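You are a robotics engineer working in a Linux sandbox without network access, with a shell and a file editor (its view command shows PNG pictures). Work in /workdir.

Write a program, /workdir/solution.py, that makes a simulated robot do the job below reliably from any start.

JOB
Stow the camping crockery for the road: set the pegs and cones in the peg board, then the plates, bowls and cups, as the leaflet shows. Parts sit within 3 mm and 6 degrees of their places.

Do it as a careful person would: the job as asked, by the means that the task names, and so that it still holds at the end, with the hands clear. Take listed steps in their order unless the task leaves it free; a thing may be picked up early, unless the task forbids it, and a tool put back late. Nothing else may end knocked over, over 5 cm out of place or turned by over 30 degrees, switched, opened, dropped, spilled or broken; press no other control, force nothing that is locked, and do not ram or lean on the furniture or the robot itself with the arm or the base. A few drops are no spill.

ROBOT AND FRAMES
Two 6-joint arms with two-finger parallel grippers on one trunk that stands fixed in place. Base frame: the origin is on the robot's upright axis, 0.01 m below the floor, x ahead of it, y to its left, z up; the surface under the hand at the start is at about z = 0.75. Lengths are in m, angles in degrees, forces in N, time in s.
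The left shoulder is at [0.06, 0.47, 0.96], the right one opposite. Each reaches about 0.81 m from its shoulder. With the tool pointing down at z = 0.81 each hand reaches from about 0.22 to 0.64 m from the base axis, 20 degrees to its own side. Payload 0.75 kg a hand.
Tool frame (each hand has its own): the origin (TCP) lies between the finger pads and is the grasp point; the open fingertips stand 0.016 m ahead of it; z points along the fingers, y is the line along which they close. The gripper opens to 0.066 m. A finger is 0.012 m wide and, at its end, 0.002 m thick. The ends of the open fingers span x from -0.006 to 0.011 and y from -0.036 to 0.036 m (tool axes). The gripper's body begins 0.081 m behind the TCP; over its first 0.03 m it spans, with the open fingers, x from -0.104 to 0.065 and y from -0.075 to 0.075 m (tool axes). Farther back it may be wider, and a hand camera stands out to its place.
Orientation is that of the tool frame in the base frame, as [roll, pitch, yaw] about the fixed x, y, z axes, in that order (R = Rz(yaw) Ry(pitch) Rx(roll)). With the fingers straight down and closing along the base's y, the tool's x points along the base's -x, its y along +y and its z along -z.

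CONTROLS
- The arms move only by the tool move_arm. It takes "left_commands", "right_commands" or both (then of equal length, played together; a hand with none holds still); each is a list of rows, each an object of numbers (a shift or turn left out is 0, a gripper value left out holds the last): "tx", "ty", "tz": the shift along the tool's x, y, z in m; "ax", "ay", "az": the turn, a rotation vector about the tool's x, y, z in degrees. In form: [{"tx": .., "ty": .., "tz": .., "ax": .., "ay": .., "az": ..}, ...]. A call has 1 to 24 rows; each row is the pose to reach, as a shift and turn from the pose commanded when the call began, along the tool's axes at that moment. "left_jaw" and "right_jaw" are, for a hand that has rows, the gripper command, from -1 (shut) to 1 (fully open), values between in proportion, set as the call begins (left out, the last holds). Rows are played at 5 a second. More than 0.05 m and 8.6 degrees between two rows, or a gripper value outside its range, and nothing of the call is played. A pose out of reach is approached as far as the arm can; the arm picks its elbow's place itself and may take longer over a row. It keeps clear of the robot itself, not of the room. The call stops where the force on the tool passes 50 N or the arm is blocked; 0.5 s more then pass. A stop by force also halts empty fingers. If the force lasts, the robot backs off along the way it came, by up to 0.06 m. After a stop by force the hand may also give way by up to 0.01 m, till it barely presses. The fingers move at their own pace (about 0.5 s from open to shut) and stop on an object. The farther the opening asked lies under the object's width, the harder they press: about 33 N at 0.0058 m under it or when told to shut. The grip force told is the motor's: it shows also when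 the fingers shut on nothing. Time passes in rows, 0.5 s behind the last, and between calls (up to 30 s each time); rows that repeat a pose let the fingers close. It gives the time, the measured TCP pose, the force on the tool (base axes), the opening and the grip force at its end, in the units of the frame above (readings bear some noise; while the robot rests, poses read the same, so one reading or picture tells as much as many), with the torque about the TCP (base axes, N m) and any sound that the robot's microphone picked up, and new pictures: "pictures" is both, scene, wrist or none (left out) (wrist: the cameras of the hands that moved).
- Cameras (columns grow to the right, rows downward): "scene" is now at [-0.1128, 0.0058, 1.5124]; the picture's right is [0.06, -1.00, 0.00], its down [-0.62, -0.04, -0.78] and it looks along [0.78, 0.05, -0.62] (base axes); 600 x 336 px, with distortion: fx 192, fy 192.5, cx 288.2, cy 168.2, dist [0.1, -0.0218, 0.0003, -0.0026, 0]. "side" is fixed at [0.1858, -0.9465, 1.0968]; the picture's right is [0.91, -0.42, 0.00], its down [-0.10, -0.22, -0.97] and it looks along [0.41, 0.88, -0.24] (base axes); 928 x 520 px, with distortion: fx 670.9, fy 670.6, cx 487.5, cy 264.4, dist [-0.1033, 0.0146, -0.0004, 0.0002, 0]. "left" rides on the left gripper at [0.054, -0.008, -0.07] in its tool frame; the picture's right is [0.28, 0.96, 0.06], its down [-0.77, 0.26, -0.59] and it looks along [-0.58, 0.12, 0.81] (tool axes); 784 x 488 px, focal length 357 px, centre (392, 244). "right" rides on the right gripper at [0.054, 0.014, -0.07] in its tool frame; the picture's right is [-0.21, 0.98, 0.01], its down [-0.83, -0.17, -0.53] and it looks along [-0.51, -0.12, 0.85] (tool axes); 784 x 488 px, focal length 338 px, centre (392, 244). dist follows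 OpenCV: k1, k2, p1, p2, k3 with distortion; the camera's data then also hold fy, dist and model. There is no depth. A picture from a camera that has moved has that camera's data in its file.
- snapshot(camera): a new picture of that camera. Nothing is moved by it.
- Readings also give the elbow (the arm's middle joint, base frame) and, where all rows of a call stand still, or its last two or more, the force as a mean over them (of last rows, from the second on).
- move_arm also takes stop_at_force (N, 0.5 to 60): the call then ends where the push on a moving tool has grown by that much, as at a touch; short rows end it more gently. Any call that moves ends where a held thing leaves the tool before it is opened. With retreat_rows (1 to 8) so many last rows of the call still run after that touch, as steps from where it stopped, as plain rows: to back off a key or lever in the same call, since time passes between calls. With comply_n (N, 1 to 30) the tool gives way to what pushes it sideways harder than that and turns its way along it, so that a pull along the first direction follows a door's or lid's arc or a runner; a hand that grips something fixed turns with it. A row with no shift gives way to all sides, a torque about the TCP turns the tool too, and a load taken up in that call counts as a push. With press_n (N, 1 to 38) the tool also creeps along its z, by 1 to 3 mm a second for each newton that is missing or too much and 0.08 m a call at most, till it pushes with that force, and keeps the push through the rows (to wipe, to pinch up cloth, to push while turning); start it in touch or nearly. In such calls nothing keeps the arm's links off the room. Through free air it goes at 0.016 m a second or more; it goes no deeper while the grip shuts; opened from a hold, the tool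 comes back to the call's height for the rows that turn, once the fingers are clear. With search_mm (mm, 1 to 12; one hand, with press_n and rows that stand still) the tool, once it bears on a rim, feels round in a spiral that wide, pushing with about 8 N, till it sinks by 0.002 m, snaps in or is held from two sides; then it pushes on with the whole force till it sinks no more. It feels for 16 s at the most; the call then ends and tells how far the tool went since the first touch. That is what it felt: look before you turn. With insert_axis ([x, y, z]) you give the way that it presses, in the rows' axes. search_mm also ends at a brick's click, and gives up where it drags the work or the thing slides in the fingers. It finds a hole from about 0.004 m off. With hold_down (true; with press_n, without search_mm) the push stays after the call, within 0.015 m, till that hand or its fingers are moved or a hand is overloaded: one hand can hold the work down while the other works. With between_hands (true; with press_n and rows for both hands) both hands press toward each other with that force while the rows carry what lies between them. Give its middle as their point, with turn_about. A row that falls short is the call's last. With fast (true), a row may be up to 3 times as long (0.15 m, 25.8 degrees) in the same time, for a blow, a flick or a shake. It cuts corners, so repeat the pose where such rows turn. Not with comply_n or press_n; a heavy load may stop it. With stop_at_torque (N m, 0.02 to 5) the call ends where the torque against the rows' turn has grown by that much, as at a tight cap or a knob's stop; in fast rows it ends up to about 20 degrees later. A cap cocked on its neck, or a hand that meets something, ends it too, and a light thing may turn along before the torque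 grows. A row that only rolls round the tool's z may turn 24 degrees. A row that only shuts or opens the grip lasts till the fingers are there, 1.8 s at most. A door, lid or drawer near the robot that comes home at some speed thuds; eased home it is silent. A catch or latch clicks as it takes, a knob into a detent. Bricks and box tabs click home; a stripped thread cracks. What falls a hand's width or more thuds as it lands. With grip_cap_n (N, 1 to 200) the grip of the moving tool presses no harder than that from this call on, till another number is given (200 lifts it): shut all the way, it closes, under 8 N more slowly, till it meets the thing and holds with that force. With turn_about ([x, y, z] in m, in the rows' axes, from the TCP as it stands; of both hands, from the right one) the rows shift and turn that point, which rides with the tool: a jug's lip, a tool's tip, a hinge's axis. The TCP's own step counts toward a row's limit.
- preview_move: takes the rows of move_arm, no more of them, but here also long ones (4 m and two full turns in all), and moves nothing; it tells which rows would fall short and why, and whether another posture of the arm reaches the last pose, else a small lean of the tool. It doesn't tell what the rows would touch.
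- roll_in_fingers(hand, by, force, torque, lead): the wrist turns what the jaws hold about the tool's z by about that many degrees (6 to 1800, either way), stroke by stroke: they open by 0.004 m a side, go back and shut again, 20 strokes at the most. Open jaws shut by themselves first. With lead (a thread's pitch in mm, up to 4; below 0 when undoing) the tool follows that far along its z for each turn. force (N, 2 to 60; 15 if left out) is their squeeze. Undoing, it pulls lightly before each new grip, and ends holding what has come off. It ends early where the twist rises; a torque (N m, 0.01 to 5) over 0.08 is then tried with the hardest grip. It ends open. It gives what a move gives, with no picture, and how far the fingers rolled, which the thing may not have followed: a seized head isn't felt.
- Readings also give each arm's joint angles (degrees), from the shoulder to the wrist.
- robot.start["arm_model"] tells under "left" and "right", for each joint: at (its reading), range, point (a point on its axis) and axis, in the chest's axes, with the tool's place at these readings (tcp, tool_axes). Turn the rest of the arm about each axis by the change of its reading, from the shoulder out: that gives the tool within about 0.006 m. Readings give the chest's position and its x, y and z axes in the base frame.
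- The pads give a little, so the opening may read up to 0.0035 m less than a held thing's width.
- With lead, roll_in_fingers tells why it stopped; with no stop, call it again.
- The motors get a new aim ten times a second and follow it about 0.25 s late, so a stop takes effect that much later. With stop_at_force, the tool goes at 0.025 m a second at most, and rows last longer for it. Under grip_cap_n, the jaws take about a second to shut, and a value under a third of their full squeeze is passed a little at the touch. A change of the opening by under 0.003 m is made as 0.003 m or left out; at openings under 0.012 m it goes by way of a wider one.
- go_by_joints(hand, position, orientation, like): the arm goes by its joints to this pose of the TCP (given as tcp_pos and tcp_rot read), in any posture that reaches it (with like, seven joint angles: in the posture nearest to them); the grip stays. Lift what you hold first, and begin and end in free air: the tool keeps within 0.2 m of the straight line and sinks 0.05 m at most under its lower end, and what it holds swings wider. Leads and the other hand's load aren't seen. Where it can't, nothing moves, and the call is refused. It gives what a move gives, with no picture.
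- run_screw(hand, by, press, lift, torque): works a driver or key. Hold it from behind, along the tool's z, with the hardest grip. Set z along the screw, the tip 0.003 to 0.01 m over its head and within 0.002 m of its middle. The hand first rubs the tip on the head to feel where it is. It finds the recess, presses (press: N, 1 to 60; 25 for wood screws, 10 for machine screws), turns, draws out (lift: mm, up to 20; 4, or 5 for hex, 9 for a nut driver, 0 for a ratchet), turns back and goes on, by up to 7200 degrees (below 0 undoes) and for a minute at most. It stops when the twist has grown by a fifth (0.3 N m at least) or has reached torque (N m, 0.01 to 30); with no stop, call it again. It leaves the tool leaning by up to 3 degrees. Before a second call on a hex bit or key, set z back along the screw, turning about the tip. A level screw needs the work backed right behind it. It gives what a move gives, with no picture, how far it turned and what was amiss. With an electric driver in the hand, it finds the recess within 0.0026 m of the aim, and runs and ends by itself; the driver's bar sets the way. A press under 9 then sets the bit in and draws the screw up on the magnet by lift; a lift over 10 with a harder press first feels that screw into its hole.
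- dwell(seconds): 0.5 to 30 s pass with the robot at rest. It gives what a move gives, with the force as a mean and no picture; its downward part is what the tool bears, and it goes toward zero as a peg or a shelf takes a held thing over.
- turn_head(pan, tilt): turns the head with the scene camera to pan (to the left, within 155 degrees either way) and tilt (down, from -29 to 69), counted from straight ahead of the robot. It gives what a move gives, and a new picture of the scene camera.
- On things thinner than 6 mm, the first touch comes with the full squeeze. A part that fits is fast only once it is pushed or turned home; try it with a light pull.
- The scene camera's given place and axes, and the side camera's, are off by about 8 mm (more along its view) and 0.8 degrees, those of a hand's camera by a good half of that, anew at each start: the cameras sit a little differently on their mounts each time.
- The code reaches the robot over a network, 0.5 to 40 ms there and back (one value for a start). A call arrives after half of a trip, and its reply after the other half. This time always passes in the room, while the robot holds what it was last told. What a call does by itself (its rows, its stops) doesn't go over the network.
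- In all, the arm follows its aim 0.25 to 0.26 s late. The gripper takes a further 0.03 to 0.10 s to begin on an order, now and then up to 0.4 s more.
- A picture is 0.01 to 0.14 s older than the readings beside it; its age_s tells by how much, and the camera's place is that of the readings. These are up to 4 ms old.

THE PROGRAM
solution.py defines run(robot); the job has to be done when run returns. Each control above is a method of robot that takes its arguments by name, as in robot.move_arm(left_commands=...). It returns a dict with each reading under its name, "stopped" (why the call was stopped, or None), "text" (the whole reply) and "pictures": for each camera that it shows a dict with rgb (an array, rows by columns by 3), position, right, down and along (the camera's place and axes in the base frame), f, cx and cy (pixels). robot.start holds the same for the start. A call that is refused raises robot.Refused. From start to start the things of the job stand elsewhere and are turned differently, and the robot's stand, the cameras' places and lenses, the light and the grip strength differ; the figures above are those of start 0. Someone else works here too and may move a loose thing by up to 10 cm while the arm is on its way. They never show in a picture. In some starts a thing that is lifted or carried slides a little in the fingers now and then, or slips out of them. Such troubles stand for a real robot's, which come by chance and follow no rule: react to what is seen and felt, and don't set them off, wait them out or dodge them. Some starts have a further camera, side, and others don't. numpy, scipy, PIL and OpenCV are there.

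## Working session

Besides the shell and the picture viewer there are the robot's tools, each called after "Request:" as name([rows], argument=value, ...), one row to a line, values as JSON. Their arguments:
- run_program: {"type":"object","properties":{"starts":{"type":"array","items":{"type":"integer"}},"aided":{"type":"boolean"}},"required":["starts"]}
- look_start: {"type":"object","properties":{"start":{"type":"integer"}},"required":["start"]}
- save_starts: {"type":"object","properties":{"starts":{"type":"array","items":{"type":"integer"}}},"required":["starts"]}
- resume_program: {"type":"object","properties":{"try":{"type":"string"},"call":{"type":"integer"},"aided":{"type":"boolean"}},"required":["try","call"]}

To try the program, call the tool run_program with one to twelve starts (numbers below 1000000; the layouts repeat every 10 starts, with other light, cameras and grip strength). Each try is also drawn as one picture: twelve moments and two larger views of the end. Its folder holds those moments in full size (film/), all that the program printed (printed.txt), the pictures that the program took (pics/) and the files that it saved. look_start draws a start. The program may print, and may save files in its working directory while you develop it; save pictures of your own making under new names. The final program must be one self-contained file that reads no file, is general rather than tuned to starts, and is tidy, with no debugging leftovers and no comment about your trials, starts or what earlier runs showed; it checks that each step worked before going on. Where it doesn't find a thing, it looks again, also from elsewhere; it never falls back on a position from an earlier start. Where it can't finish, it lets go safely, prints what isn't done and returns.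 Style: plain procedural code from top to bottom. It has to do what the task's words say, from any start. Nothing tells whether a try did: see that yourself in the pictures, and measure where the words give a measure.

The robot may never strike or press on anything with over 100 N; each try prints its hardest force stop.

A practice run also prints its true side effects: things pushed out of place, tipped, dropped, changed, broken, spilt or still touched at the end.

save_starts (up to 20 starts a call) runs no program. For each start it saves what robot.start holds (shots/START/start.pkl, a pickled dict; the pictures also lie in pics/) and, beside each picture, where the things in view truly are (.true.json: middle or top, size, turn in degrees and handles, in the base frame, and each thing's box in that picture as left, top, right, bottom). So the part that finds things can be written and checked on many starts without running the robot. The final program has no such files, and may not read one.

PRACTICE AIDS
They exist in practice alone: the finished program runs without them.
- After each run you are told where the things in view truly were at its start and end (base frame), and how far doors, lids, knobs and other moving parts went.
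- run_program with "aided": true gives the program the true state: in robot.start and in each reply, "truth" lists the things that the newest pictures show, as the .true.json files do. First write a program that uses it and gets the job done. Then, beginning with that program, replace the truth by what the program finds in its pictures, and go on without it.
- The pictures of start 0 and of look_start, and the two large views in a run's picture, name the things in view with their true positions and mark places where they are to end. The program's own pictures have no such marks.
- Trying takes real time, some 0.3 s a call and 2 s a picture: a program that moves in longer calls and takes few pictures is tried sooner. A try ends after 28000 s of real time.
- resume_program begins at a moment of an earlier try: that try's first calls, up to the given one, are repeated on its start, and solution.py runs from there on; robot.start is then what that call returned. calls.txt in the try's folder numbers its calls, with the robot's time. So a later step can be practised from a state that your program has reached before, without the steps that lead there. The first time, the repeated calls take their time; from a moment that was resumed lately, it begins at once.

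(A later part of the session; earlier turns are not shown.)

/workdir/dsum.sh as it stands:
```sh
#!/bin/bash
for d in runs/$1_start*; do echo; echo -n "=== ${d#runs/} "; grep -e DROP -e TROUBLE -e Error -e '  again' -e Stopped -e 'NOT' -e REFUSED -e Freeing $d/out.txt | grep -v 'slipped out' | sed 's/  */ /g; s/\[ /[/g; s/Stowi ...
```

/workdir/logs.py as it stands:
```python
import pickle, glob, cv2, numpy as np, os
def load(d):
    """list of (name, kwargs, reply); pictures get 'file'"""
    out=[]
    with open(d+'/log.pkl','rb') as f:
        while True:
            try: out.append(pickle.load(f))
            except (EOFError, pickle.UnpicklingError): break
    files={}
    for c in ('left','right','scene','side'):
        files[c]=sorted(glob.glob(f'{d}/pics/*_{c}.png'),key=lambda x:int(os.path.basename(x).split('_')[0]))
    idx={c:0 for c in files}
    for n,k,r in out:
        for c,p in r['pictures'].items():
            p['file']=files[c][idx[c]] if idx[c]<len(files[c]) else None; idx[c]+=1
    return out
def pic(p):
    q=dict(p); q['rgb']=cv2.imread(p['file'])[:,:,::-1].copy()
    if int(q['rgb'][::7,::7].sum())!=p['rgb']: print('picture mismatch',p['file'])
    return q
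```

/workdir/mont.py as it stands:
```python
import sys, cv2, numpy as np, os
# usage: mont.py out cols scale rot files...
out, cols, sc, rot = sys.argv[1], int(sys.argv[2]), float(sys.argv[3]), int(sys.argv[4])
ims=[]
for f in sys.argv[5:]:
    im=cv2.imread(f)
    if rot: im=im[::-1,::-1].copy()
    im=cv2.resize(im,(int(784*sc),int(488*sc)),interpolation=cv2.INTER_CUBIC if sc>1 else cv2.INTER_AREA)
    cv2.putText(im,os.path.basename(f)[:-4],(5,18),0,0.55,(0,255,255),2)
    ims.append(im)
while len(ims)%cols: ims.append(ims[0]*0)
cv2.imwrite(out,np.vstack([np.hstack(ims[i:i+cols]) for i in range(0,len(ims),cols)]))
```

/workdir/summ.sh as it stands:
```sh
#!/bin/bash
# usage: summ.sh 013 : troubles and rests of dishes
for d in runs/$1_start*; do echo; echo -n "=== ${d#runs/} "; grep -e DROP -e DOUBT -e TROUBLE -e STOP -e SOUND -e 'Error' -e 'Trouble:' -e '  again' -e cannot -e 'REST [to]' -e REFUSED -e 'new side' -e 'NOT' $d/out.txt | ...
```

Request:
run_program(starts=[30,33,34,35,36,38,39,41])

```text
start 30: the program ran to its end; ended at 988 s after 657 calls; force stops 0; side effects: none; picture: runs/026_start30/film.png
truly, at the start (base frame, m): peg board middle [0.483, -0.034, 0.761], turned -90.0 degrees; crockery peg middle [0.4, 0.235, 0.798], turned -90.0 degrees; crockery peg middle [0.4, 0.189, 0.798], turned -90.0 degrees; crockery peg middle [0.446, 0.235, 0.798], turned -90.0 degrees; crockery peg middle [0.445, 0.189, 0.798], turned -90.0 degrees; crockery peg middle [0.492, 0.235, 0.798], turned -90.0 degrees; crockery peg middle [0.491, 0.189, 0.798], turned -90.0 degrees; crockery peg middle [0.537, 0.234, 0.798], turned -90.0 degrees; crockery peg middle [0.537, 0.188, 0.798], turned -90.0 degrees; cup cone middle [0.381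, -0.266, 0.782], turned -94.0 degrees; camping cup middle [0.61, -0.37, 0.787], turned -87.0 degrees; cup cone middle [0.458, -0.271, 0.782], turned -94.0 degrees; camping cup middle [0.512, -0.363, 0.787], turned -95.0 degrees; cup cone middle [0.534, -0.277, 0.782], turned -94.0 degrees; camping cup middle [0.415, -0.4, 0.787], turned -59.0 degrees; camping plate middle [0.502, 0.372, 0.764], turned -92.0 degrees
truly, at the end (base frame, m): peg board middle [0.486, -0.036, 0.761], turned -90.0 degrees; crockery peg middle [0.573, -0.009, 0.798], turned -99.0 degrees; crockery peg middle [0.574, 0.104, 0.798], turned -88.0 degrees; crockery peg middle [0.461, -0.008, 0.798], turned -108.0 degrees; crockery peg middle [0.461, 0.104, 0.798], turned -96.0 degrees; crockery peg middle [0.573, -0.12, 0.798], turned -134.0 degrees; crockery peg middle [0.516, -0.176, 0.798], turned -133.0 degrees; crockery peg middle [0.517, -0.064, 0.798], turned -97.0 degrees; crockery peg middle [0.46, -0.12, 0.798], turned -115.0 degrees; cup cone middle [0.405, 0.049, 0.782], turned -70.0 degrees; camping cup middle [0.405, 0.05, 0.806], turned -44.0 degrees; cup cone middle [0.404, -0.064, 0.782], turned -73.0 degrees; camping cup middle [0.404, -0.062, 0.806], turned -55.0 degrees; cup cone middle [0.404, -0.176, 0.782], turned -97.0 degrees; camping cup middle [0.405, -0.175, 0.806], turned -29.0 degrees; camping plate middle [0.517, 0.047, 0.79], turned 180.0 degrees
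Everything is stowed.
real time 1056 cpu 81

start 33: the program ran to its end; ended at 603 s after 334 calls; force stops 0; side effects: none; picture: runs/026_start33/film.png
truly, at the start (base frame, m): peg board middle [0.551, 0.032, 0.759], turned -89.0 degrees; crockery peg middle [0.384, 0.283, 0.792], turned -84.0 degrees; crockery peg middle [0.388, 0.241, 0.792], turned -84.0 degrees; crockery peg middle [0.425, 0.287, 0.792], turned -84.0 degrees; crockery peg middle [0.43, 0.246, 0.792], turned -84.0 degrees; crockery peg middle [0.467, 0.292, 0.792], turned -84.0 degrees; crockery peg middle [0.471, 0.25, 0.792], turned -84.0 degrees; crockery peg middle [0.508, 0.296, 0.792], turned -84.0 degrees; crockery peg middle [0.513, 0.255, 0.792], turned -84.0 degrees; cup cone middle [0.461, -0.215, 0.778], turned -84.0 degrees; camping cup middle [0.636, -0.331, 0.782], turned -85.0 degrees; cup cone middle [0.53, -0.207, 0.778], turned -84.0 degrees; camping cup middle [0.333, -0.197, 0.782], turned -113.0 degrees; cup cone middle [0.6, -0.2, 0.778], turned -84.0 degrees; camping cup middle [0.545, -0.318, 0.782], turned -99.0 degrees; camping plate middle [0.397, 0.41, 0.761], turned -102.0 degrees
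truly, at the end (base frame, m): peg board middle [0.554, 0.031, 0.759], turned -89.0 degrees; crockery peg middle [0.633, 0.058, 0.792], turned -89.0 degrees; crockery peg middle [0.384, 0.245, 0.793], turned -79.0 degrees; crockery peg middle [0.631, 0.16, 0.792], turned -85.0 degrees; crockery peg middle [0.583, 0.006, 0.792], turned -90.0 degrees; crockery peg middle [0.531, 0.056, 0.792], turned -101.0 degrees; crockery peg middle [0.529, 0.158, 0.792], turned -90.0 degrees; crockery peg middle [0.635, -0.044, 0.792], turned -108.0 degrees; crockery peg middle [0.585, -0.096, 0.792], turned -116.0 degrees; cup cone middle [0.461, -0.215, 0.778], turned -84.0 degrees; camping cup middle [0.636, -0.331, 0.782], turned -85.0 degrees; cup cone middle [0.53, -0.207, 0.778], turned -84.0 degrees; camping cup middle [0.333, -0.197, 0.782], turned -113.0 degrees; cup cone middle [0.6, -0.2, 0.778], turned -84.0 degrees; camping cup middle [0.545, -0.318, 0.782], turned -99.0 degrees; camping plate middle [0.397, 0.41, 0.761], turned -102.0 degrees
l plate at column 2, row 3; the orange bowl at column 5, row 3; the orange bowl at column 5, row 3; the yellow cup at column 2, row 1; the blue cup at column 4, row 1; the red cup at column 6, row 1.
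real time 625 cpu 100

start 34: the program ran to its end; ended at 1053 s after 700 calls; force stops 0; side effects: none; picture: runs/026_start34/film.png
truly, at the start (base frame, m): peg board middle [0.534, -0.023, 0.76], turned -100.0 degrees; crockery peg middle [0.364, 0.248, 0.793], turned -89.0 degrees; crockery peg middle [0.365, 0.206, 0.793], turned -89.0 degrees; crockery peg middle [0.406, 0.249, 0.793], turned -89.0 degrees; crockery peg middle [0.407, 0.207, 0.793], turned -89.0 degrees; crockery peg middle [0.449, 0.25, 0.793], turned -89.0 degrees; crockery peg middle [0.45, 0.207, 0.793], turned -89.0 degrees; crockery peg middle [0.491, 0.25, 0.793], turned -89.0 degrees; crockery peg middle [0.492, 0.208, 0.793], turned -89.0 degrees; cup cone middle [0.433, -0.253, 0.779], turned -89.0 degrees; camping cup middle [0.507, -0.361, 0.783], turned -99.0 degrees; cup cone middle [0.504, -0.252, 0.779], turned -89.0 degrees; camping cup middle [0.35, -0.289, 0.783], turned -124.0 degrees; cup cone middle [0.575, -0.251, 0.779], turned -89.0 degrees; camping cup middle [0.602, -0.342, 0.783], turned -94.0 degrees; camping plate middle [0.376, 0.357, 0.762], turned -98.0 degrees
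truly, at the end (base frame, m): peg board middle [0.54, -0.02, 0.76], turned -100.0 degrees; crockery peg middle [0.643, 0.094, 0.793], turned -87.0 degrees; crockery peg middle [0.624, -0.008, 0.793], turned -115.0 degrees; crockery peg middle [0.522, 0.009, 0.793], turned -101.0 degrees; crockery peg middle [0.565, -0.05, 0.793], turned -112.0 degrees; crockery peg middle [0.54, 0.112, 0.793], turned -97.0 degrees; crockery peg middle [0.607, -0.11, 0.793], turned -120.0 degrees; crockery peg middle [0.504, -0.093, 0.793], turned -114.0 degrees; crockery peg middle [0.547, -0.153, 0.793], turned -124.0 degrees; cup cone middle [0.462, -0.032, 0.779], turned -79.0 degrees; camping cup middle [0.479, 0.07, 0.801], turned -60.0 degrees; cup cone middle [0.48, 0.07, 0.779], turned -69.0 degrees; camping cup middle [0.462, -0.033, 0.801], turned -108.0 degrees; cup cone middle [0.444, -0.135, 0.779], turned -71.0 degrees; camping cup middle [0.445, -0.135, 0.801], turned -65.0 degrees; camping plate middle [0.581, 0.052, 0.78], turned 33.0 degrees
Everything is stowed.
real time 1123 cpu 87

start 35: the program ran to its end; ended at 1064 s after 750 calls; force stops 0; side effects: none; picture: runs/026_start35/film.png
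truly, at the start (base frame, m): peg board middle [0.516, 0.015, 0.759], turned -87.0 degrees; crockery peg middle [0.394, 0.275, 0.797], turned -87.0 degrees; crockery peg middle [0.396, 0.228, 0.797], turned -87.0 degrees; crockery peg middle [0.441, 0.277, 0.797], turned -87.0 degrees; crockery peg middle [0.444, 0.23, 0.797], turned -87.0 degrees; crockery peg middle [0.488, 0.28, 0.797], turned -87.0 degrees; crockery peg middle [0.491, 0.233, 0.797], turned -87.0 degrees; crockery peg middle [0.535, 0.283, 0.797], turned -87.0 degrees; crockery peg middle [0.538, 0.235, 0.797], turned -87.0 degrees; cup cone middle [0.388, -0.228, 0.781], turned -86.0 degrees; camping cup middle [0.627, -0.277, 0.785], turned -87.0 degrees; cup cone middle [0.466, -0.223, 0.781], turned -86.0 degrees; camping cup middle [0.532, -0.333, 0.785], turned -79.0 degrees; cup cone middle [0.545, -0.217, 0.781], turned -86.0 degrees; camping cup middle [0.42, -0.356, 0.785], turned -62.0 degrees; camping plate middle [0.401, 0.397, 0.762], turned -91.0 degrees
truly, at the end (base frame, m): peg board middle [0.518, 0.017, 0.759], turned -87.0 degrees; crockery peg middle [0.607, 0.05, 0.797], turned -96.0 degrees; crockery peg middle [0.497, -0.071, 0.797], turned -104.0 degrees; crockery peg middle [0.601, 0.165, 0.797], turned -90.0 degrees; crockery peg middle [0.612, -0.066, 0.797], turned -133.0 degrees; crockery peg middle [0.49, 0.044, 0.797], turned -103.0 degrees; crockery peg middle [0.486, 0.16, 0.797], turned -94.0 degrees; crockery peg middle [0.551, -0.011, 0.797], turned -94.0 degrees; crockery peg middle [0.557, -0.126, 0.797], turned -129.0 degrees; cup cone middle [0.431, 0.1, 0.781], turned -66.0 degrees; camping cup middle [0.431, 0.098, 0.805], turned -35.0 degrees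; cup cone middle [0.436, -0.015, 0.781], turned -67.0 degrees; camping cup middle [0.436, -0.016, 0.805], turned -45.0 degrees; cup cone middle [0.442, -0.131, 0.781], turned -71.0 degrees; camping cup middle [0.442, -0.131, 0.805], turned -38.0 degrees; camping plate middle [0.548, 0.105, 0.782], turned 3.0 degrees
Everything is stowed.
real time 1216 cpu 87

start 36: the program ran to its end; ended at 1034 s after 734 calls; force stops 0; side effects: none; picture: runs/026_start36/film.png
truly, at the start (base frame, m): peg board middle [0.553, -0.026, 0.751], turned -88.0 degrees; crockery peg middle [0.389, 0.254, 0.785], turned -102.0 degrees; crockery peg middle [0.38, 0.212, 0.785], turned -102.0 degrees; crockery peg middle [0.431, 0.245, 0.785], turned -102.0 degrees; crockery peg middle [0.422, 0.203, 0.785], turned -102.0 degrees; crockery peg middle [0.472, 0.235, 0.785], turned -102.0 degrees; crockery peg middle [0.463, 0.194, 0.785], turned -102.0 degrees; crockery peg middle [0.514, 0.226, 0.785], turned -102.0 degrees; crockery peg middle [0.505, 0.184, 0.785], turned -102.0 degrees; cup cone middle [0.402, -0.271, 0.77], turned -81.0 degrees; camping cup middle [0.61, -0.409, 0.774], turned -123.0 degrees; cup cone middle [0.472, -0.261, 0.77], turned -81.0 degrees; camping cup middle [0.35, -0.355, 0.774], turned -86.0 degrees; cup cone middle [0.542, -0.25, 0.77], turned -81.0 degrees; camping cup middle [0.505, -0.377, 0.774], turned -101.0 degrees; camping plate middle [0.542, 0.368, 0.753], turned -102.0 degrees
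truly, at the end (base frame, m): peg board middle [0.559, -0.023, 0.751], turned -88.0 degrees; crockery peg middle [0.639, 0.005, 0.785], turned -109.0 degrees; crockery peg middle [0.635, 0.11, 0.785], turned -96.0 degrees; crockery peg middle [0.535, 0.002, 0.785], turned -116.0 degrees; crockery peg middle [0.532, 0.106, 0.785], turned -104.0 degrees; crockery peg middle [0.642, -0.099, 0.785], turned -131.0 degrees; crockery peg middle [0.588, -0.048, 0.785], turned -113.0 degrees; crockery peg middle [0.591, -0.152, 0.785], turned -134.0 degrees; crockery peg middle [0.537, -0.102, 0.785], turned -131.0 degrees; cup cone middle [0.487, -0.155, 0.77], turned -75.0 degrees; camping cup middle [0.481, 0.053, 0.792], turned -78.0 degrees; cup cone middle [0.481, 0.053, 0.77], turned -57.0 degrees; camping cup middle [0.485, -0.052, 0.792], turned -63.0 degrees; cup cone middle [0.484, -0.051, 0.77], turned -68.0 degrees; camping cup middle [0.489, -0.155, 0.792], turned -76.0 degrees; camping plate middle [0.585, 0.055, 0.777], turned -163.0 degrees
Everything is stowed.
real time 1125 cpu 83

start 38: the program ran to its end; ended at 1014 s after 709 calls; force stops 0; side effects: none; picture: runs/026_start38/film.png
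truly, at the start (base frame, m): peg board middle [0.468, -0.038, 0.757], turned -91.0 degrees; crockery peg middle [0.388, 0.231, 0.791], turned -97.0 degrees; crockery peg middle [0.382, 0.187, 0.791], turned -97.0 degrees; crockery peg middle [0.431, 0.225, 0.791], turned -97.0 degrees; crockery peg middle [0.426, 0.182, 0.791], turned -97.0 degrees; crockery peg middle [0.474, 0.219, 0.791], turned -97.0 degrees; crockery peg middle [0.469, 0.176, 0.791], turned -97.0 degrees; crockery peg middle [0.518, 0.214, 0.791], turned -97.0 degrees; crockery peg middle [0.512, 0.171, 0.791], turned -97.0 degrees; cup cone middle [0.403, -0.268, 0.776], turned -99.0 degrees; camping cup middle [0.472, -0.393, 0.78], turned -75.0 degrees; cup cone middle [0.475, -0.279, 0.776], turned -99.0 degrees; camping cup middle [0.574, -0.405, 0.78], turned -108.0 degrees; cup cone middle [0.547, -0.29, 0.776], turned -99.0 degrees; camping cup middle [0.31, -0.305, 0.78], turned -103.0 degrees; camping plate middle [0.453, 0.351, 0.759], turned -110.0 degrees
truly, at the end (base frame, m): peg board middle [0.472, -0.038, 0.757], turned -91.0 degrees; crockery peg middle [0.556, -0.013, 0.791], turned -106.0 degrees; crockery peg middle [0.558, 0.094, 0.791], turned -92.0 degrees; crockery peg middle [0.449, -0.011, 0.791], turned -113.0 degrees; crockery peg middle [0.451, 0.096, 0.791], turned -102.0 degrees; crockery peg middle [0.554, -0.119, 0.791], turned -139.0 degrees; crockery peg middle [0.502, -0.065, 0.791], turned -119.0 degrees; crockery peg middle [0.5, -0.171, 0.791], turned -136.0 degrees; crockery peg middle [0.447, -0.117, 0.791], turned -121.0 degrees; cup cone middle [0.393, -0.169, 0.776], turned -87.0 degrees; camping cup middle [0.396, 0.044, 0.799], turned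 -29.0 degrees; cup cone middle [0.395, -0.063, 0.776], turned -73.0 degrees; camping cup middle [0.395, -0.062, 0.799], turned -70.0 degrees; cup cone middle [0.397, 0.044, 0.776], turned -70.0 degrees; camping cup middle [0.394, -0.169, 0.799], turned -95.0 degrees; camping plate middle [0.503, 0.041, 0.783], turned -55.0 degrees
Everything is stowed.
real time 1110 cpu 85

start 39: the program ran to its end; ended at 1110 s after 781 calls; force stops 0; side effects: none; picture: runs/026_start39/film.png
truly, at the start (base frame, m): 
truly, at the end (base frame, m): peg board middle [0.528, -0.076, 0.751], turned -98.0 degrees; crockery peg middle [0.627, 0.044, 0.785], turned -96.0 degrees; crockery peg middle [0.613, -0.061, 0.785], turned -118.0 degrees; crockery peg middle [0.509, -0.047, 0.785], turned -109.0 degrees; crockery peg middle [0.523, 0.057, 0.785], turned -98.0 degrees; crockery peg middle [0.599, -0.165, 0.785], turned -132.0 degrees; crockery peg middle [0.554, -0.106, 0.785], turned -121.0 degrees; crockery peg middle [0.54, -0.21, 0.785], turned -135.0 degrees; crockery peg middle [0.495, -0.151, 0.785], turned -123.0 degrees; cup cone middle [0.463, 0.012, 0.771], turned -86.0 degrees; camping cup middle [0.465, 0.012, 0.793], turned -35.0 degrees; cup cone middle [0.436, -0.196, 0.771], turned -123.0 degrees; camping cup middle [0.45, -0.091, 0.793], turned -89.0 degrees; cup cone middle [0.45, -0.092, 0.771], turned -76.0 degrees; camping cup middle [0.436, -0.195, 0.793], turned -85.0 degrees; camping plate middle [0.567, -0.003, 0.777], turned 81.0 degrees
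Everything is stowed.
real time 1162 cpu 82

start 41: the program ran to its end; ended at 1059 s after 720 calls; force stops 0; side effects: none; picture: runs/026_start41/film.png
truly, at the start (base frame, m): 
truly, at the end (base frame, m): peg board middle [0.505, -0.054, 0.757], turned -97.0 degrees; crockery peg middle [0.598, -0.036, 0.794], turned -108.0 degrees; crockery peg middle [0.611, 0.079, 0.794], turned -93.0 degrees; crockery peg middle [0.483, -0.023, 0.794], turned -117.0 degrees; crockery peg middle [0.496, 0.092, 0.794], turned -101.0 degrees; crockery peg middle [0.534, -0.087, 0.794], turned -103.0 degrees; crockery peg middle [0.521, -0.202, 0.794], turned -138.0 degrees; crockery peg middle [0.585, -0.151, 0.794], turned -144.0 degrees; crockery peg middle [0.47, -0.138, 0.794], turned -122.0 degrees; cup cone middle [0.419, -0.074, 0.778], turned -78.0 degrees; camping cup middle [0.433, 0.041, 0.803], turned -44.0 degrees; cup cone middle [0.406, -0.189, 0.778], turned -83.0 degrees; camping cup middle [0.42, -0.074, 0.803], turned -50.0 degrees; cup cone middle [0.432, 0.042, 0.778], turned -62.0 degrees; camping cup middle [0.407, -0.189, 0.803], turned -59.0 degrees; camping plate middle [0.547, 0.028, 0.779], turned -165.0 degrees
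Everything is stowed.
real time 1086 cpu 79
```

```bash
cd /workdir; ./summ.sh 026 110 | cut -c1-260; grep -n -E "TROUBLE|CARRY|adopt|before grip|Stopped" runs/026_start33/out.txt | cut -c1-160 | head -70
```

```text
=== 026_start30 t[0.2 -1.3 0.7]1.0 t[-0.1 -0.2 0.5]1.1 o[0.6 -0.3 1. ]0.2 o[0.4 -0.3 0.4]0.4 
=== 026_start33 
TROUBLE 261 Stowing the white peg at column 5, row 2: it is not where it was. 
 again 271 white [-22.3 152.7 9.6] [0.26 -0.92 -0.29] 
TROUBLE 275 Stowing the white peg at column 5, row 2: it is not where it was. 
 again 283 white [32.9 132.2 0.2] [-0.02 -0.98 0.19] 
TROUBLE 287 Stowing the white peg at column 5, row 2: it is not where it was. 
 again 296 white [71.6 53.2 31.2] [0.07 0.96 -0.28] 
TROUBLE 296 Stowing the white peg at column 5, row 2: no grip takes it to its place. 
 again 302 white [9.4 -1.7 7.9] [-0.08 0.99 0.08] 
TROUBLE 302 Stowing the white peg at column 5, row 2: no grip takes it to its place. 
 again 308 white [-76.5 -4.3 14.7] [-0.06 1. -0.02] 
TROUBLE 308 Stowing the white peg at column 5, row 2: no grip takes it to its place. 
 again 314 white [80.8 34.1 -3.6] [-0.04 1. -0.06] 
TROUBLE 314 Stowing the white peg at column 5, row 2: no grip takes it to its place. 
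 again 327 white [-44. -636.9 0.1] [-0.09 1. 0. ] 
TROUBLE 330 Stowing the white peg at column 5, row 2: it is not where it was. 
=== 026_start34 t[2.2 -0.2 0.5]0.2 t[1.2 -0.7 0.7]0.2 t[1.1 -0.9 0.4]1.1 t[-0.9 -0.4 0.1]0.2 o[-0. -0.2 0.4]0.1 o[-0.2 -0. -0.3]0.1 
=== 026_start35 t[0.2 -0.6 0.6]0.2 t[0.5 -1.8 -0.3]0.9 t[1.4 0.4 -0.6]0.2 o[-0.4 -0.8 0.8]0.1 
TROUBLE 550 Stowing the orange bowl at column 5, row 3: it is not where it was. 
 again 558 orange [30. -46.4 -18.6] [ 0. -0. 1.] o[0.2 -0.4 -0.1]0.3 
=== 026_start36 t[-0.5 -0.1 0.4]0.2 t[0.2 -0.5 0.3]0.9 o[2.1 0.2 0.7]0.2 o[0.6 0.1 0.6]0.2 o[-1.3 -0.7 -0.5]0.1 
=== 026_start38 t[1.5 -0.3 0.4]0.2 t[-0.3 -3.8 -0.5]1.2 t[-0.3 -0.6 -0.8]0.1 o[1.3 0.8 0.6]0.0 o[1. 0.7 -0.3]0.1 
=== 026_start39 t[1.2 0.8 0.4]0.2 t[1.8 0.7 -0.4]1.0 t[-1. -1.4 -0.8]0.2 o[-0.6 0.5 0.6]0.1 o[-0. 0.2 -0.2]0.0 
=== 026_start41 t[-0.4 -0.3 0.4]0.2 t[0.4 -0.5 0.4]0.9 o[1.4 1.3 0.8]0.1 o[-0.4 0.5 0.7]0.1 o[-1. -0. 0.5]0.4 
19:  adopt teal [395.6 412.5 750.3] [0. 0. 1.] 0.287
20:  adopt teal [612.2 316.4 750. ] [0. 0. 1.] 0.264
23:  adopt orange [ 693.7 -211.1  750.2] [-0. -0.  1.] 0.466
24:  adopt orange [ 744.8 -337.1  750.2] [-0. -0.  1.] 0.451
27:  adopt red [ 547.9 -314.6  750. ] [-0. -0.  1.] 0.381
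31:  adopt yellow [ 638.5 -327.5  750.1] [-0. -0.  1.] 0.434
33:  adopt blue [ 335.2 -194.4  750.3] [-0. -0.  1.] 0.391
37:  adopt grey [ 532.4 -204.4  767.1] [-0.  0.  1.] 0.547
38:  adopt grey [ 463.  -212.1  767.1] [-0.  0.  1.] 0.499
39:  adopt grey [ 601.8 -196.7  767.1] [-0. -0.  1.] 0.464
50:  adopt white [424.6 289.9 767.2] [ 0. -0.  1.] 0.118
51:  adopt white [466.3 294.7 767.1] [ 0. -0.  1.] 0.116
52:  adopt white [507.9 299.4 767. ] [-0. -0.  1.] 0.111
53:  adopt white [512.8 257.9 767. ] [0. 0. 1.] 0.095
54:  adopt white [429.5 248.4 767.2] [-0.  0.  1.] 0.081
55:  adopt white [471.1 253.2 767.1] [ 0. -0.  1.] 0.076
56:  adopt white [389.9 510.  767. ] [-0.  0.  1.] 0.057
57:  adopt white [383.  285.1 767.3] [ 0. -0.  1.] 0.057
61:CARRY 35 white (2, 3) left direct cost 0.8 from [383.  285.1 767.3] tilt 42 cpu 4.1
62:  before grip 38 [-0.6 -1.1 -1.4 -0.  -0.1  0. ] 0.99 0.55
80:CARRY 61 white (0, 3) left direct cost 0.1 from [424.6 289.9 767.2] tilt 30 cpu 2.7
81:  before grip 64 [-0.2 -0.6 -0.9  0.  -0.1 -0. ] 1.00 0.46
97:CARRY 83 white (2, 1) left direct cost 0.0 from [466.3 294.7 767.1] tilt 24 cpu 1.6
98:  before grip 86 [ 0.5 -0.4 -0.8  0.1 -0.2  0. ] 0.98 0.41
115:CARRY 107 white (0, 1) left direct cost 0.0 from [471.1 253.2 767.1] tilt 12 cpu 0.5
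116:  before grip 110 [ 0.3 -1.   0.  -0.2 -0.1  0. ] 0.98 0.33
131:CARRY 128 white (4, 3) left relay cost 0.0 from [507.9 299.4 767. ] tilt 18 cpu 2.1
132:  before grip 131 [ 0.4 -1.  -0.1  0.1 -0.2  0. ] 0.99 0.41
149:CARRY 155 white (4, 3) right direct cost 0.7 from [479.3  58.5 767.1] tilt 48 cpu 0.3
150:  before grip 159 [-0.5 -0.7 -0.8  0.  -0.   0. ] 0.92 0.48
170:CARRY 184 white (3, 2) left direct cost 0.9 from [429.5 248.4 767.2] tilt 36 cpu 0.4
171:  before grip 187 [ 0.1 -1.6 -0.8 -0.1 -0.1 -0. ] 0.98 0.57
190:CARRY 212 white (5, 2) left relay cost 0.0 from [512.8 257.9 767. ] tilt 12 cpu 0.4
191:  before grip 215 [ 0.1 -0.9  0.5  0.  -0.1  0. ] 0.92 0.39
206:CARRY 233 white (5, 2) right direct cost 0.2 from [481.   57.6 767.2] tilt 36 cpu 0.1
207:  before grip 237 [-0.5  0.1 -0.7  0.  -0.1  0. ] 0.97 0.52
222:CARRY 256 white (4, 1) left direct cost 1.1 from [389.9 510.  767. ] tilt 42 cpu 0.1
223:  before grip 261 [ 5.   6.   0.1  0.  -0.  -0. ] 0.19 0.02
224:TROUBLE 261 Stowing the white peg at column 5, row 2: it is not where it was.
240:  adopt white [367.6 662.7 776.6] [ 0.26 -0.92 -0.29] 0.056
242:CARRY 271 white (4, 1) left relay cost 3.2 from [367.6 662.7 776.6] tilt 35 cpu 1.3
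243:  before grip 275 [ 5.8  0.5 -0.3  0.   0.   0. ] 0.50 0.18
244:TROUBLE 275 Stowing the white peg at column 5, row 2: it is not where it was.
254:  adopt white [400.6 795.  767.2] [-0.02 -0.98  0.19] 0.062
256:CARRY 283 white (4, 1) left direct cost 2.2 from [400.6 795.  767.2] tilt 25 cpu 0.1
257:  before grip 287 [-2.9 -0.8 -1.3  0.  -0.  -0. ] 0.55 0.27
258:TROUBLE 287 Stowing the white peg at column 5, row 2: it is not where it was.
272:  adopt white [472.2 848.2 798.2] [ 0.07  0.96 -0.28] 0.068
274:TROUBLE 296 Stowing the white peg at column 5, row 2: no grip takes it to its place.
284:  adopt white [481.7 846.5 774.9] [-0.08  0.99  0.08] 0.067
286:TROUBLE 302 Stowing the white peg at column 5, row 2: no grip takes it to its place.
295:  adopt white [405.1 842.2 781.7] [-0.06  1.   -0.02] 0.055
297:TROUBLE 308 Stowing the white peg at column 5, row 2: no grip takes it to its place.
318:  adopt white [485.9 876.3 763.5] [-0.04  1.   -0.06] 0.049
320:TROUBLE 314 Stowing the white peg at column 5, row 2: no grip takes it to its place.
341:  adopt white [441.9 239.4 767.1] [-0.09  1.    0.  ] 0.059
343:CARRY 327 white (4, 1) left direct cost 3.1 from [441.9 239.4 767.1] tilt 36 cpu 1.7
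344:  before grip 330 [ 0.4 -0.9  1.7 -0.  -0.  -0.1] 0.53 0.22
345:TROUBLE 330 Stowing the white peg at column 5, row 2: it is not where it was.
346:Stopped: the white peg at column 5, row 2 could not be stowed.
```

```bash
cd /workdir && sed -n 38,58p runs/026_start33/out.txt; cat reg.py offline.py; ls runs/026_start33/pics | head -24 | tr '\n' ' '; python3 mont.py v/a.png 3 0.6 1 $(ls runs/026_start33/pics/*_left.png | sed -n 2,9p)
```

```text
  adopt grey [ 463.  -212.1  767.1] [-0.  0.  1.] 0.499
  adopt grey [ 601.8 -196.7  767.1] [-0. -0.  1.] 0.464
  cand white [466.3 294.7 767.1] [ 0. -0.  1.] 0.116 0.52 0.97
  cand white [424.6 289.9 767.2] [ 0. -0.  1.] 0.118 0.55 0.97
  cand white [512.8 257.9 767. ] [0. 0. 1.] 0.095 0.45 0.94
  cand white [383.  285.1 767.3] [ 0. -0.  1.] 0.057 0.49 0.97
  cand white [471.1 253.2 767.1] [ 0. -0.  1.] 0.076 0.45 0.94
  cand white [507.9 299.4 767. ] [-0. -0.  1.] 0.111 0.45 0.94
  cand white [389.9 510.  767. ] [-0.  0.  1.] 0.057 0.44 0.80
  cand white [429.5 248.4 767.2] [-0.  0.  1.] 0.081 0.45 0.97
  cand white [387.8 243.6 767.2] [ 0. -0.  1.] 0.054 0.45 0.96
  cand white [402.  517.2 767. ] [-0. -0.  1.] 0.040 0.35 0.81
  adopt white [424.6 289.9 767.2] [ 0. -0.  1.] 0.118
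  adopt white [466.3 294.7 767.1] [ 0. -0.  1.] 0.116
  adopt white [507.9 299.4 767. ] [-0. -0.  1.] 0.111
  adopt white [512.8 257.9 767. ] [0. 0. 1.] 0.095
  adopt white [429.5 248.4 767.2] [-0.  0.  1.] 0.081
  adopt white [471.1 253.2 767.1] [ 0. -0.  1.] 0.076
  adopt white [389.9 510.  767. ] [-0.  0.  1.] 0.057
  adopt white [383.  285.1 767.3] [ 0. -0.  1.] 0.057
[('t', 1, 2), ('t', 1, 2), ('o', 4, 2), ('o', 4, 2), ('y', 1, 0), ('b', 3, 0), ('r', 5, 0)] []
from offline import *
import io,contextlib,time,resource,gc
def cached(run):
    f='v/sv_%s.pkl'%run[5:]
    if not os.path.exists(f):
        w,L=world(run); V={'left':[],'right':[]}
        for v in shots(w,L,0,40):
            arm=v.arm
            if len(V[arm.name])==8: continue
            V[arm.name].append(v); S.sight_board(w,arm,v)
            if len(V[arm.name])==8:
                for _ in range(2): arm.finger_edges=S.find_finger_edges(arm,V[arm.name]); S.calibrate(w)
        for v in V['left']+V['right']: v.rgb=v.rgb.astype(np.uint8)
        pickle.dump((w,V),open(f,'wb'))
    w,V=pickle.load(open(f,'rb'))
    for v in V['left']+V['right']: v.rgb=v.rgb.astype(np.float32)
    w.things=[S.Record(kind=k,colour=c,pose=None,holder=None,place=None,last=None,sought=False) for c,(k,n) in S.KIT.items() for _ in range(n)]
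    w.sockets=[]; w.ruled_out=[]
    return w,V
if __name__=='__main__':
  exec(os.environ.get('SET',''))
  for run in sorted(sum((glob.glob('runs/%s'%a) for a in sys.argv[1:]),[])):
    o=io.StringIO(); gc.collect()
    with contextlib.redirect_stdout(o):
        w,V=cached(run); t0=time.time()
        if len(V['right'])<8: continue
        S.anchored(w,V['left']+V['right'])
        for t in S.one_of_each_missing(w):
            F=[]
            for arm in w.arms:
                r,l=sorted([w.board[1,3],.54*arm.side]); F+=S.seek_standing(w,t,V[arm.name],[.2,r],[.85,l])
            S.adopt(w,t.colour,F)
            for c,p in F:
                if c and min(np.linalg.norm(x.pose[:2,3]-p[:2,3]) for x in w.things if x.pose is not None)>.004: print('false',t.colour[0],S.six(p[:3,3]).astype(int),'%.3f'%c)
    T=o.getvalue().split('\n')
    print(run[5:].replace('_start','/'),[t.colour for t in w.things if t.pose is None],'low',*min((l.split()[-1],l.split()[1]) for l in T if 'adopt' in l),max([l for l in T if 'false' in l],key=lambda l:float(l.split()[-1]),default=''),'%.0fs'%(time.time()-t0))
  print(resource.getrusage(resource.RUSAGE_SELF).ru_maxrss/1e3)
import glob, numpy as np, cv2, pickle, os, sys, types
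import logs
np.set_printoptions(suppress=True, precision=2, linewidth=200)
S=types.ModuleType('S'); sys.modules['S']=S
exec(compile(''.join(open(f).read() for f in sorted(glob.glob('/workdir/src/[a-h]_*.py'))),'parts','exec'),S.__dict__)
S.LOG=S.Record(n=0); S.six=lambda v: np.round(np.asarray(v) / [S.MM, S.MM, S.MM, S.DEG, S.DEG, S.DEG][:len(v)], 1); S.mark=lambda *a: None
def world(run):
    L=logs.load(run); start=dict(L[0][2])
    w=S.Record(robot=None,arms=[S.make_arm(start,n) for n in ('left','right')],scale=1.0,board=S.frame([0.51,0,S.TABLE_Z+S.BOARD_THICKNESS]),things=[],places=[],spare_holes=[],sockets=[],ruled_out=[])
    w.calibration=np.r_[w.board[:3,3],0,1,np.zeros(30)]
    return w,L
def shots(w,L,first=0,last=10**9):
    for i,(n,k,r) in enumerate(L):
        if i>last: return
        if 'left_tcp_pos' in r: reply=r
        if i>=max(first,1):
            for arm in w.arms:
                if arm.name in r['pictures']:
                    for a in w.arms: S.read_arm(a,reply)
                    v=S.hand_view(w,arm,logs.pic(r['pictures'][arm.name])); v.n=i
                    yield v
def surveyed(run,count=8):
    w,L=world(run); V={'left':[],'right':[]}
    for v in shots(w,L):
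        arm=v.arm; V[arm.name].append(v)
        if len(V[arm.name])<=count: S.sight_board(w,arm,v)
        if len(V[arm.name])==count:
            for _ in range(2):
                arm.finger_edges=S.find_finger_edges(arm,V[arm.name]); S.calibrate(w)
    for vs in V.values():
        for v in vs: v.pose=S.true_pose(v.arm,v.joints)@v.arm.mount
    return w,L,V
def report(w):
    print('board', w.calibration[:5] * [1000, 1000, 1000, 1 / S.DEG, 100], 'cost', w.fit.cost, len(w.fit.fun))
    for arm, own in zip(w.arms, w.calibration[5:].reshape(2, -1) * S.CALIBRATION_DOUBT):
        print(own[:6] / S.DEG, own[6:9] / S.MM, own[9:12] / S.DEG, own[12:] / S.MM)
if __name__=='__main__':
    for run in sys.argv[1:]:
        w,L,V=surveyed(run); report(w)
def draw(w,v,items,scale=1,color=(255,0,255),im=None):
    if im is None: im=cv2.resize(v.rgb.astype(np.uint8)[:,:,::-1],None,fx=scale,fy=scale,interpolation=cv2.INTER_CUBIC)
    for t,pose in items:
        p,px,n=S.outline(w,t,v,pose[None],70)
        for q,m in zip(px[0],n[0]):
            if np.linalg.norm(m)>.5 and abs(q).max()<3000: cv2.circle(im,tuple(int(round(c)) for c in (q+.5)*scale-.5),1 if scale>1 else 0,color,-1)
    return im
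def state(run,n):
    class U(pickle.Unpickler):
        def persistent_load(s,i): return None
    w=U(open(f'{run}/state_{n}.pkl','rb')).load(); w.__dict__.setdefault('ruled_out',[])
    return w, logs.load(run)
def last_state(run,n):
    k=max(int(f.split('_')[-1][:-4]) for f in glob.glob(run+'/state_*.pkl') if int(f.split('_')[-1][:-4])<n); return state(run,k)
def show(w,v,items,name):
    cv2.imwrite('v/%s.png'%name,draw(w,v,items,2)[::-1,::-1]); return 'v/%s.png'%name
000_left.json 000_left.png 000_right.json 000_right.png 000_scene.json 000_scene.png 000_side.json 000_side.png 004_left.json 004_left.png 006_left.json 006_left.png 009_left.json 009_left.png 011_left.json 011_left.png 014_left.json 014_left.png 016_left.json 016_left.png 019_left.json 019_left.png 021_left.json 021_left.png 
```

View /workdir/v/a.png

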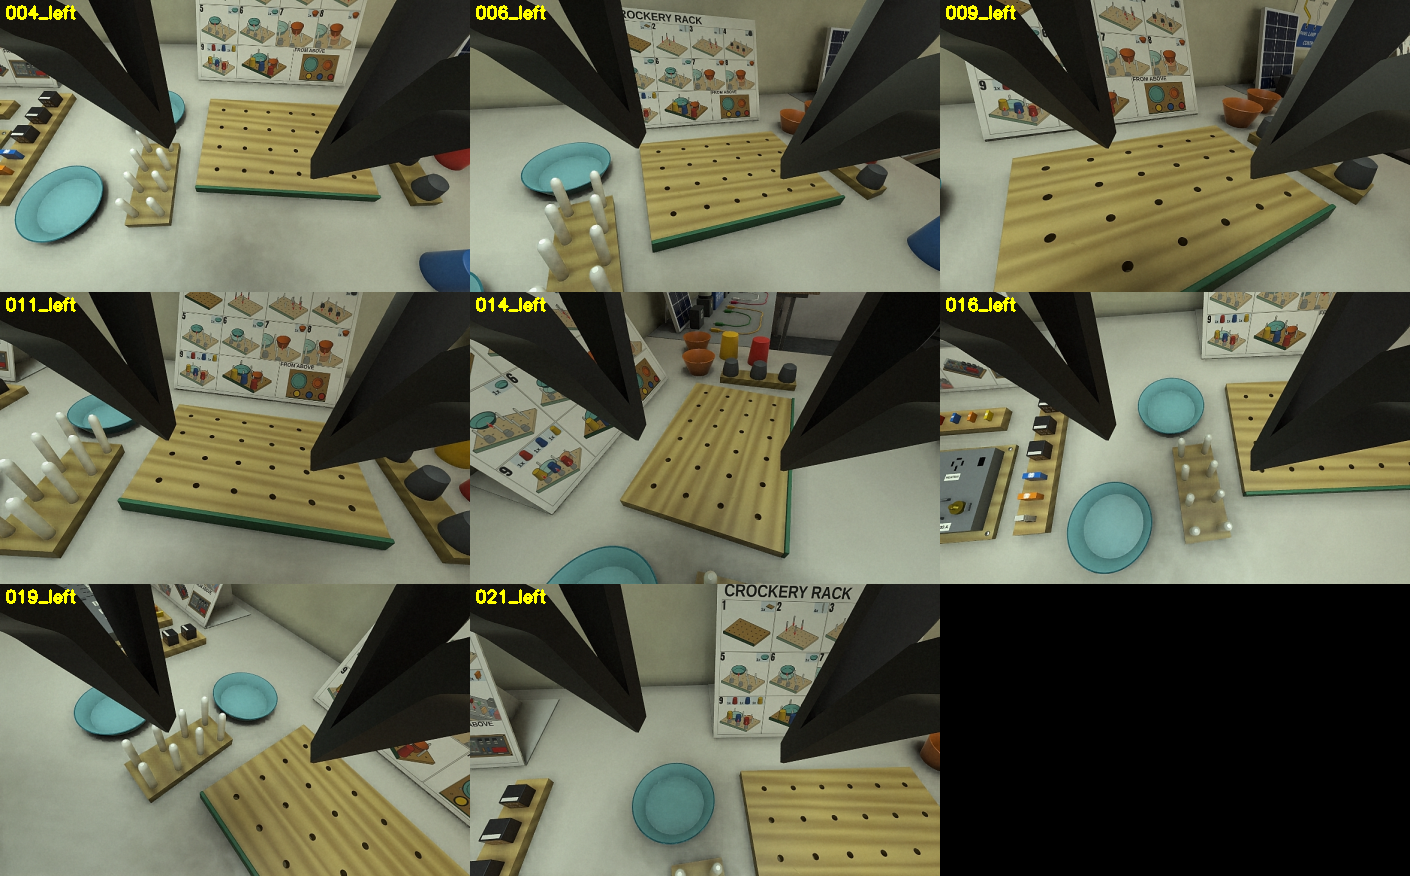

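```bash
cd /workdir && cat > an32.py <<'E'
import glob,re,numpy as np
num=lambda s:[float(x) for x in re.findall(r'-?\d+\.?\d*',s)]
for f in sorted(glob.glob('runs/01[6-9]*/out.txt')+glob.glob('runs/02[016]*/out.txt')):
    L=open(f).read().split('\n'); out=[]
    for i,l in enumerate(L):
        if l.startswith('  again') and 'white' in l:
            a=[x for x in L[max(0,i-4):i] if 'adopt white' in x]
            if not a: continue
            key=a[-1].split('white ')[1].split(']')[0]
            c=[x for x in L[max(0,i-60):i] if 'cand white '+key in x]
            nxt=[x for x in L[i:i+150] if 'CARRY' in x and key[:12] in x]
            j=L.index(nxt[0],i) if nxt else None
            res=L[j+1].split(']')[-1] if j else '?'
            out.append('%s:%s/%s→%s'%(l.split()[1],'up' if num(a[-1])[5]>.95 else 'ly',c[-1].split(']')[-1] if c else '',res))
    if out: print(f[5:-8],' | '.join(out))
E
python3 an32.py | cut -c1-330; ls runs | tr '\n' ' ' | cut -c1-900; du -sh runs; df -h /workdir | tail -1; ls v/sv_* | wc -l
```

```text
021_start12 175:ly/ 0.126 0.67 0.99→?
021_start17 207:up/ 0.182 0.57 0.97→?
021_start19 107:ly/ 0.101 0.66 0.96→? | 704:ly/ 0.120 0.70 0.97→? | 838:ly/ 0.057 0.68 0.96→? | 844:ly/ 0.063 0.70 0.89→? | 917:ly/ 0.042 0.32 0.73→ 0.41 0.21 | 1036:ly/ 0.063 0.65 0.83→ 0.32 0.03 | 1057:ly/ 0.076 0.61 0.84→?
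021_start2 385:up/ 0.063 0.50 0.98→ 0.97 0.51
021_start21 98:up/ 0.178 0.67 1.00→ 1.00 0.59
021_start7 153:ly/ 0.098 0.71 0.95→?
026_start33 271:ly/ 0.056 0.54 0.78→ 0.50 0.18 | 283:ly/ 0.062 0.44 0.83→ 0.55 0.27 | 296:ly/ 0.068 0.52 0.73→? | 302:ly/ 0.067 0.47 0.89→? | 308:ly/ 0.055 0.58 0.89→? | 314:ly/ 0.049 0.39 0.75→? | 327:ly/ 0.059 0.33 0.73→ 0.53 0.22
002_start1 003_start0 004_start0 004_start3 004_start5 004_start6 005_start0 006_start1 007_start1 007_start2 008_start1 008_start2 008_start7 008_start9 009_start1 009_start2 009_start7 009_start9 010_start2 011_start1 011_start2 011_start7 011_start9 012_start2 013_start1 013_start11 013_start12 013_start17 013_start19 013_start3 013_start7 013_start9 014_start20 014_start21 014_start22 014_start23 014_start24 014_start25 014_start26 014_start27 014_start28 014_start29 015_start22 016_start22 017_start22 018_start22 019_start23 019_start26 019_start27 019_start28 019_start29 019_start31 019_start32 019_start37 020_start1 020_start11 020_start12 020_start17 020_start19 020_start2 020_start22 020_start9 021_start12 021_start17 021_start19 021_start2 021_start21 021_start7 021_start9 022_start7 023_start7 024_start7 025_start7 026_start30 026_start33 026_start34 026_start35 026_start36 02
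9.1G	runs
/dev/vda        252G   12G   70G  15% /
29
```

```bash
cd /workdir && cat > an33.py <<'E'
import glob,re,numpy as np,collections
num=lambda s:[float(x) for x in re.findall(r'-?\d+\.?\d*',s)]
A=collections.defaultdict(list)
for f in sorted(glob.glob('runs/019*/out.txt')+glob.glob('runs/02[016]*/out.txt')):
    L=open(f).read().split('\n'); first=True
    for i,l in enumerate(L):
        if l.startswith('CARRY'): first=False
        if l.startswith('  adopt'):
            col=l.split()[1]; key=l.split(col+' ')[1].split(']')[0]
            c=[x for x in L[max(0,i-80):i] if 'cand '+col+' '+key in x]
            if c:
                v=num(c[-1].split(']')[-1])
                if len(v)==3: A[({'red':'cup','blue':'cup','yellow':'cup'}.get(col,col),first)].append(v+[f[5:-8].replace('_start','/')])
for k,v in sorted(A.items()):
    v.sort(key=lambda x:x[2]); print(k,len(v),' '.join('%.2f,%.2f,%.2f(%s)'%tuple(x) for x in v[:9]))
E
python3 an33.py; ./dsum.sh 021 40 | grep -A12 start19 | cut -c1-900
```

```text
('cup', False) 7 0.29,0.77,0.90(021/12) 0.33,0.80,0.96(021/17) 0.29,0.81,0.96(021/2) 0.32,0.86,0.98(021/12) 0.36,0.82,0.99(021/21) 0.39,0.86,0.99(021/7) 0.36,0.83,0.99(021/9)
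('cup', True) 45 0.28,0.75,0.89(021/2) 0.25,0.77,0.92(026/35) 0.36,0.80,0.93(026/35) 0.39,0.81,0.95(026/38) 0.34,0.75,0.95(026/39) 0.23,0.82,0.96(021/12) 0.25,0.76,0.96(026/39) 0.36,0.82,0.97(021/12) 0.36,0.82,0.97(021/17)
('grey', False) 5 0.27,0.72,0.96(021/9) 0.34,0.77,0.97(021/7) 0.46,0.75,0.99(021/12) 0.33,0.58,0.99(021/17) 0.45,0.78,0.99(021/21)
('grey', True) 45 0.43,0.78,0.96(026/38) 0.40,0.80,0.98(021/12) 0.40,0.84,0.98(021/17) 0.39,0.84,0.98(021/9) 0.36,0.86,0.98(021/9) 0.41,0.78,0.98(026/30) 0.37,0.85,0.98(026/35) 0.47,0.84,0.98(026/38) 0.47,0.84,0.99(021/12)
('orange', False) 11 0.16,0.42,0.72(021/19) 0.34,0.57,0.75(021/19) 0.55,0.72,0.89(021/17) 0.50,0.71,0.94(021/12) 0.48,0.71,0.97(021/19) 0.60,0.79,0.98(021/2) 0.57,0.77,0.98(026/35) 0.46,0.76,0.99(021/19) 0.51,0.67,0.99(021/21)
('orange', True) 30 0.31,0.63,0.85(021/19) 0.38,0.66,0.85(026/38) 0.28,0.52,0.87(021/7) 0.29,0.54,0.87(026/30) 0.34,0.56,0.88(021/12) 0.30,0.56,0.88(026/34) 0.38,0.66,0.89(021/17) 0.33,0.63,0.89(026/35) 0.39,0.67,0.90(021/2)
('teal', False) 8 0.44,0.72,0.96(021/19) 0.49,0.75,0.97(021/21) 0.44,0.71,0.98(021/12) 0.50,0.85,0.98(021/2) 0.41,0.77,0.99(021/21) 0.52,0.83,0.99(021/7) 0.43,0.75,0.99(021/9) 0.53,0.80,1.00(021/17)
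('teal', True) 30 0.22,0.61,0.84(026/30) 0.26,0.67,0.85(026/41) 0.24,0.62,0.86(026/41) 0.30,0.69,0.89(026/34) 0.26,0.74,0.90(021/2) 0.30,0.68,0.91(021/17) 0.28,0.67,0.91(026/35) 0.30,0.69,0.92(021/21) 0.27,0.67,0.93(021/12)
('white', False) 19 0.04,0.32,0.73(021/19) 0.07,0.52,0.73(026/33) 0.06,0.33,0.73(026/33) 0.05,0.39,0.75(026/33) 0.06,0.54,0.78(026/33) 0.06,0.65,0.83(021/19) 0.06,0.44,0.83(026/33) 0.08,0.61,0.84(021/19) 0.06,0.70,0.89(021/19)
('white', True) 120 0.06,0.44,0.80(026/33) 0.07,0.52,0.80(026/36) 0.06,0.53,0.85(021/12) 0.11,0.46,0.85(026/30) 0.05,0.38,0.85(026/30) 0.13,0.62,0.88(026/39) 0.12,0.58,0.88(026/39) 0.11,0.56,0.88(026/39) 0.07,0.51,0.89(026/36)
=== 021_start19 
DROP 97 peg [-45 242 87] |  again 107 white [-10 -22 6. ] [-0.83 -0.56 0. ]
DROP 404 cone [9 -225 27]
DROP 449 plate [41 77 97] |  again 461 teal [-1 -0 0] [-0. 0. 1.]
DROP 587 bowl [119 -255 17] |  again 598 orange [15 -0 -17] [-0. 0. 1.] | T 628 orange bowl: moved. |  again 636 orange [64 -65 -17] [0. -0. 1.] | T 636 orange bowl: no grip takes it to its place. |  again 648 orange [-18 -0 -10] [0.11 0.03 0.99] | T 648 orange bowl: no grip takes it to its place. |  again 697 orange [-276 342 8. ] [-0.02 -0.06 1. ] |  again 704 white [-19 -16 6] [-0.97 -0.24 0. ] |  again 838 white [5 -6 6] [-0.62 -0.78 -0. ] | T 838 white peg: no grip takes it to its place. |  again 844 white [-34. -42 6] [0.62 0.78 0.01] |  again 917 white [-105 -127 3] [-0.99 0.16 0.01] | T 921 white peg: moved. | T 1022 white peg: no grip takes it to its place. |  again 1036 white [36 40 4] [-0.83 -0 0.39] | T 1040 white peg: moved. |  again 1057 white [-54 -26 29. ] [0.77 0 -0.21] | T 1057 white peg: no grip takes it to its place. | T 1159 white peg: the part was not found. | Stopp
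=== 021_start2 
DROP 252 peg [-25 263 26] | T held 313 it does not go into its place |  again 385 white [-0 1 0. ] [-0. 0. 1.]
DROP 504 cone [22 -246 31]
DROP 602 plate [-46 404 3] |  again 614 teal [-1 0 -19. ] [0. -0. 1.]
DROP 699 bowl [188 -396 17] |  again 710 orange [-18. 7 -18] [-0. -0. 1.]
DROP 826 cup [-108 -327. 7] |  again 837 blue [-25 1 -19. ] [0. -0. 1.]
=== 021_start21 
DROP 87 peg [-85 240 37] |  again 98 white [0 -2 -0. ] [-0. -0. 1.]
```

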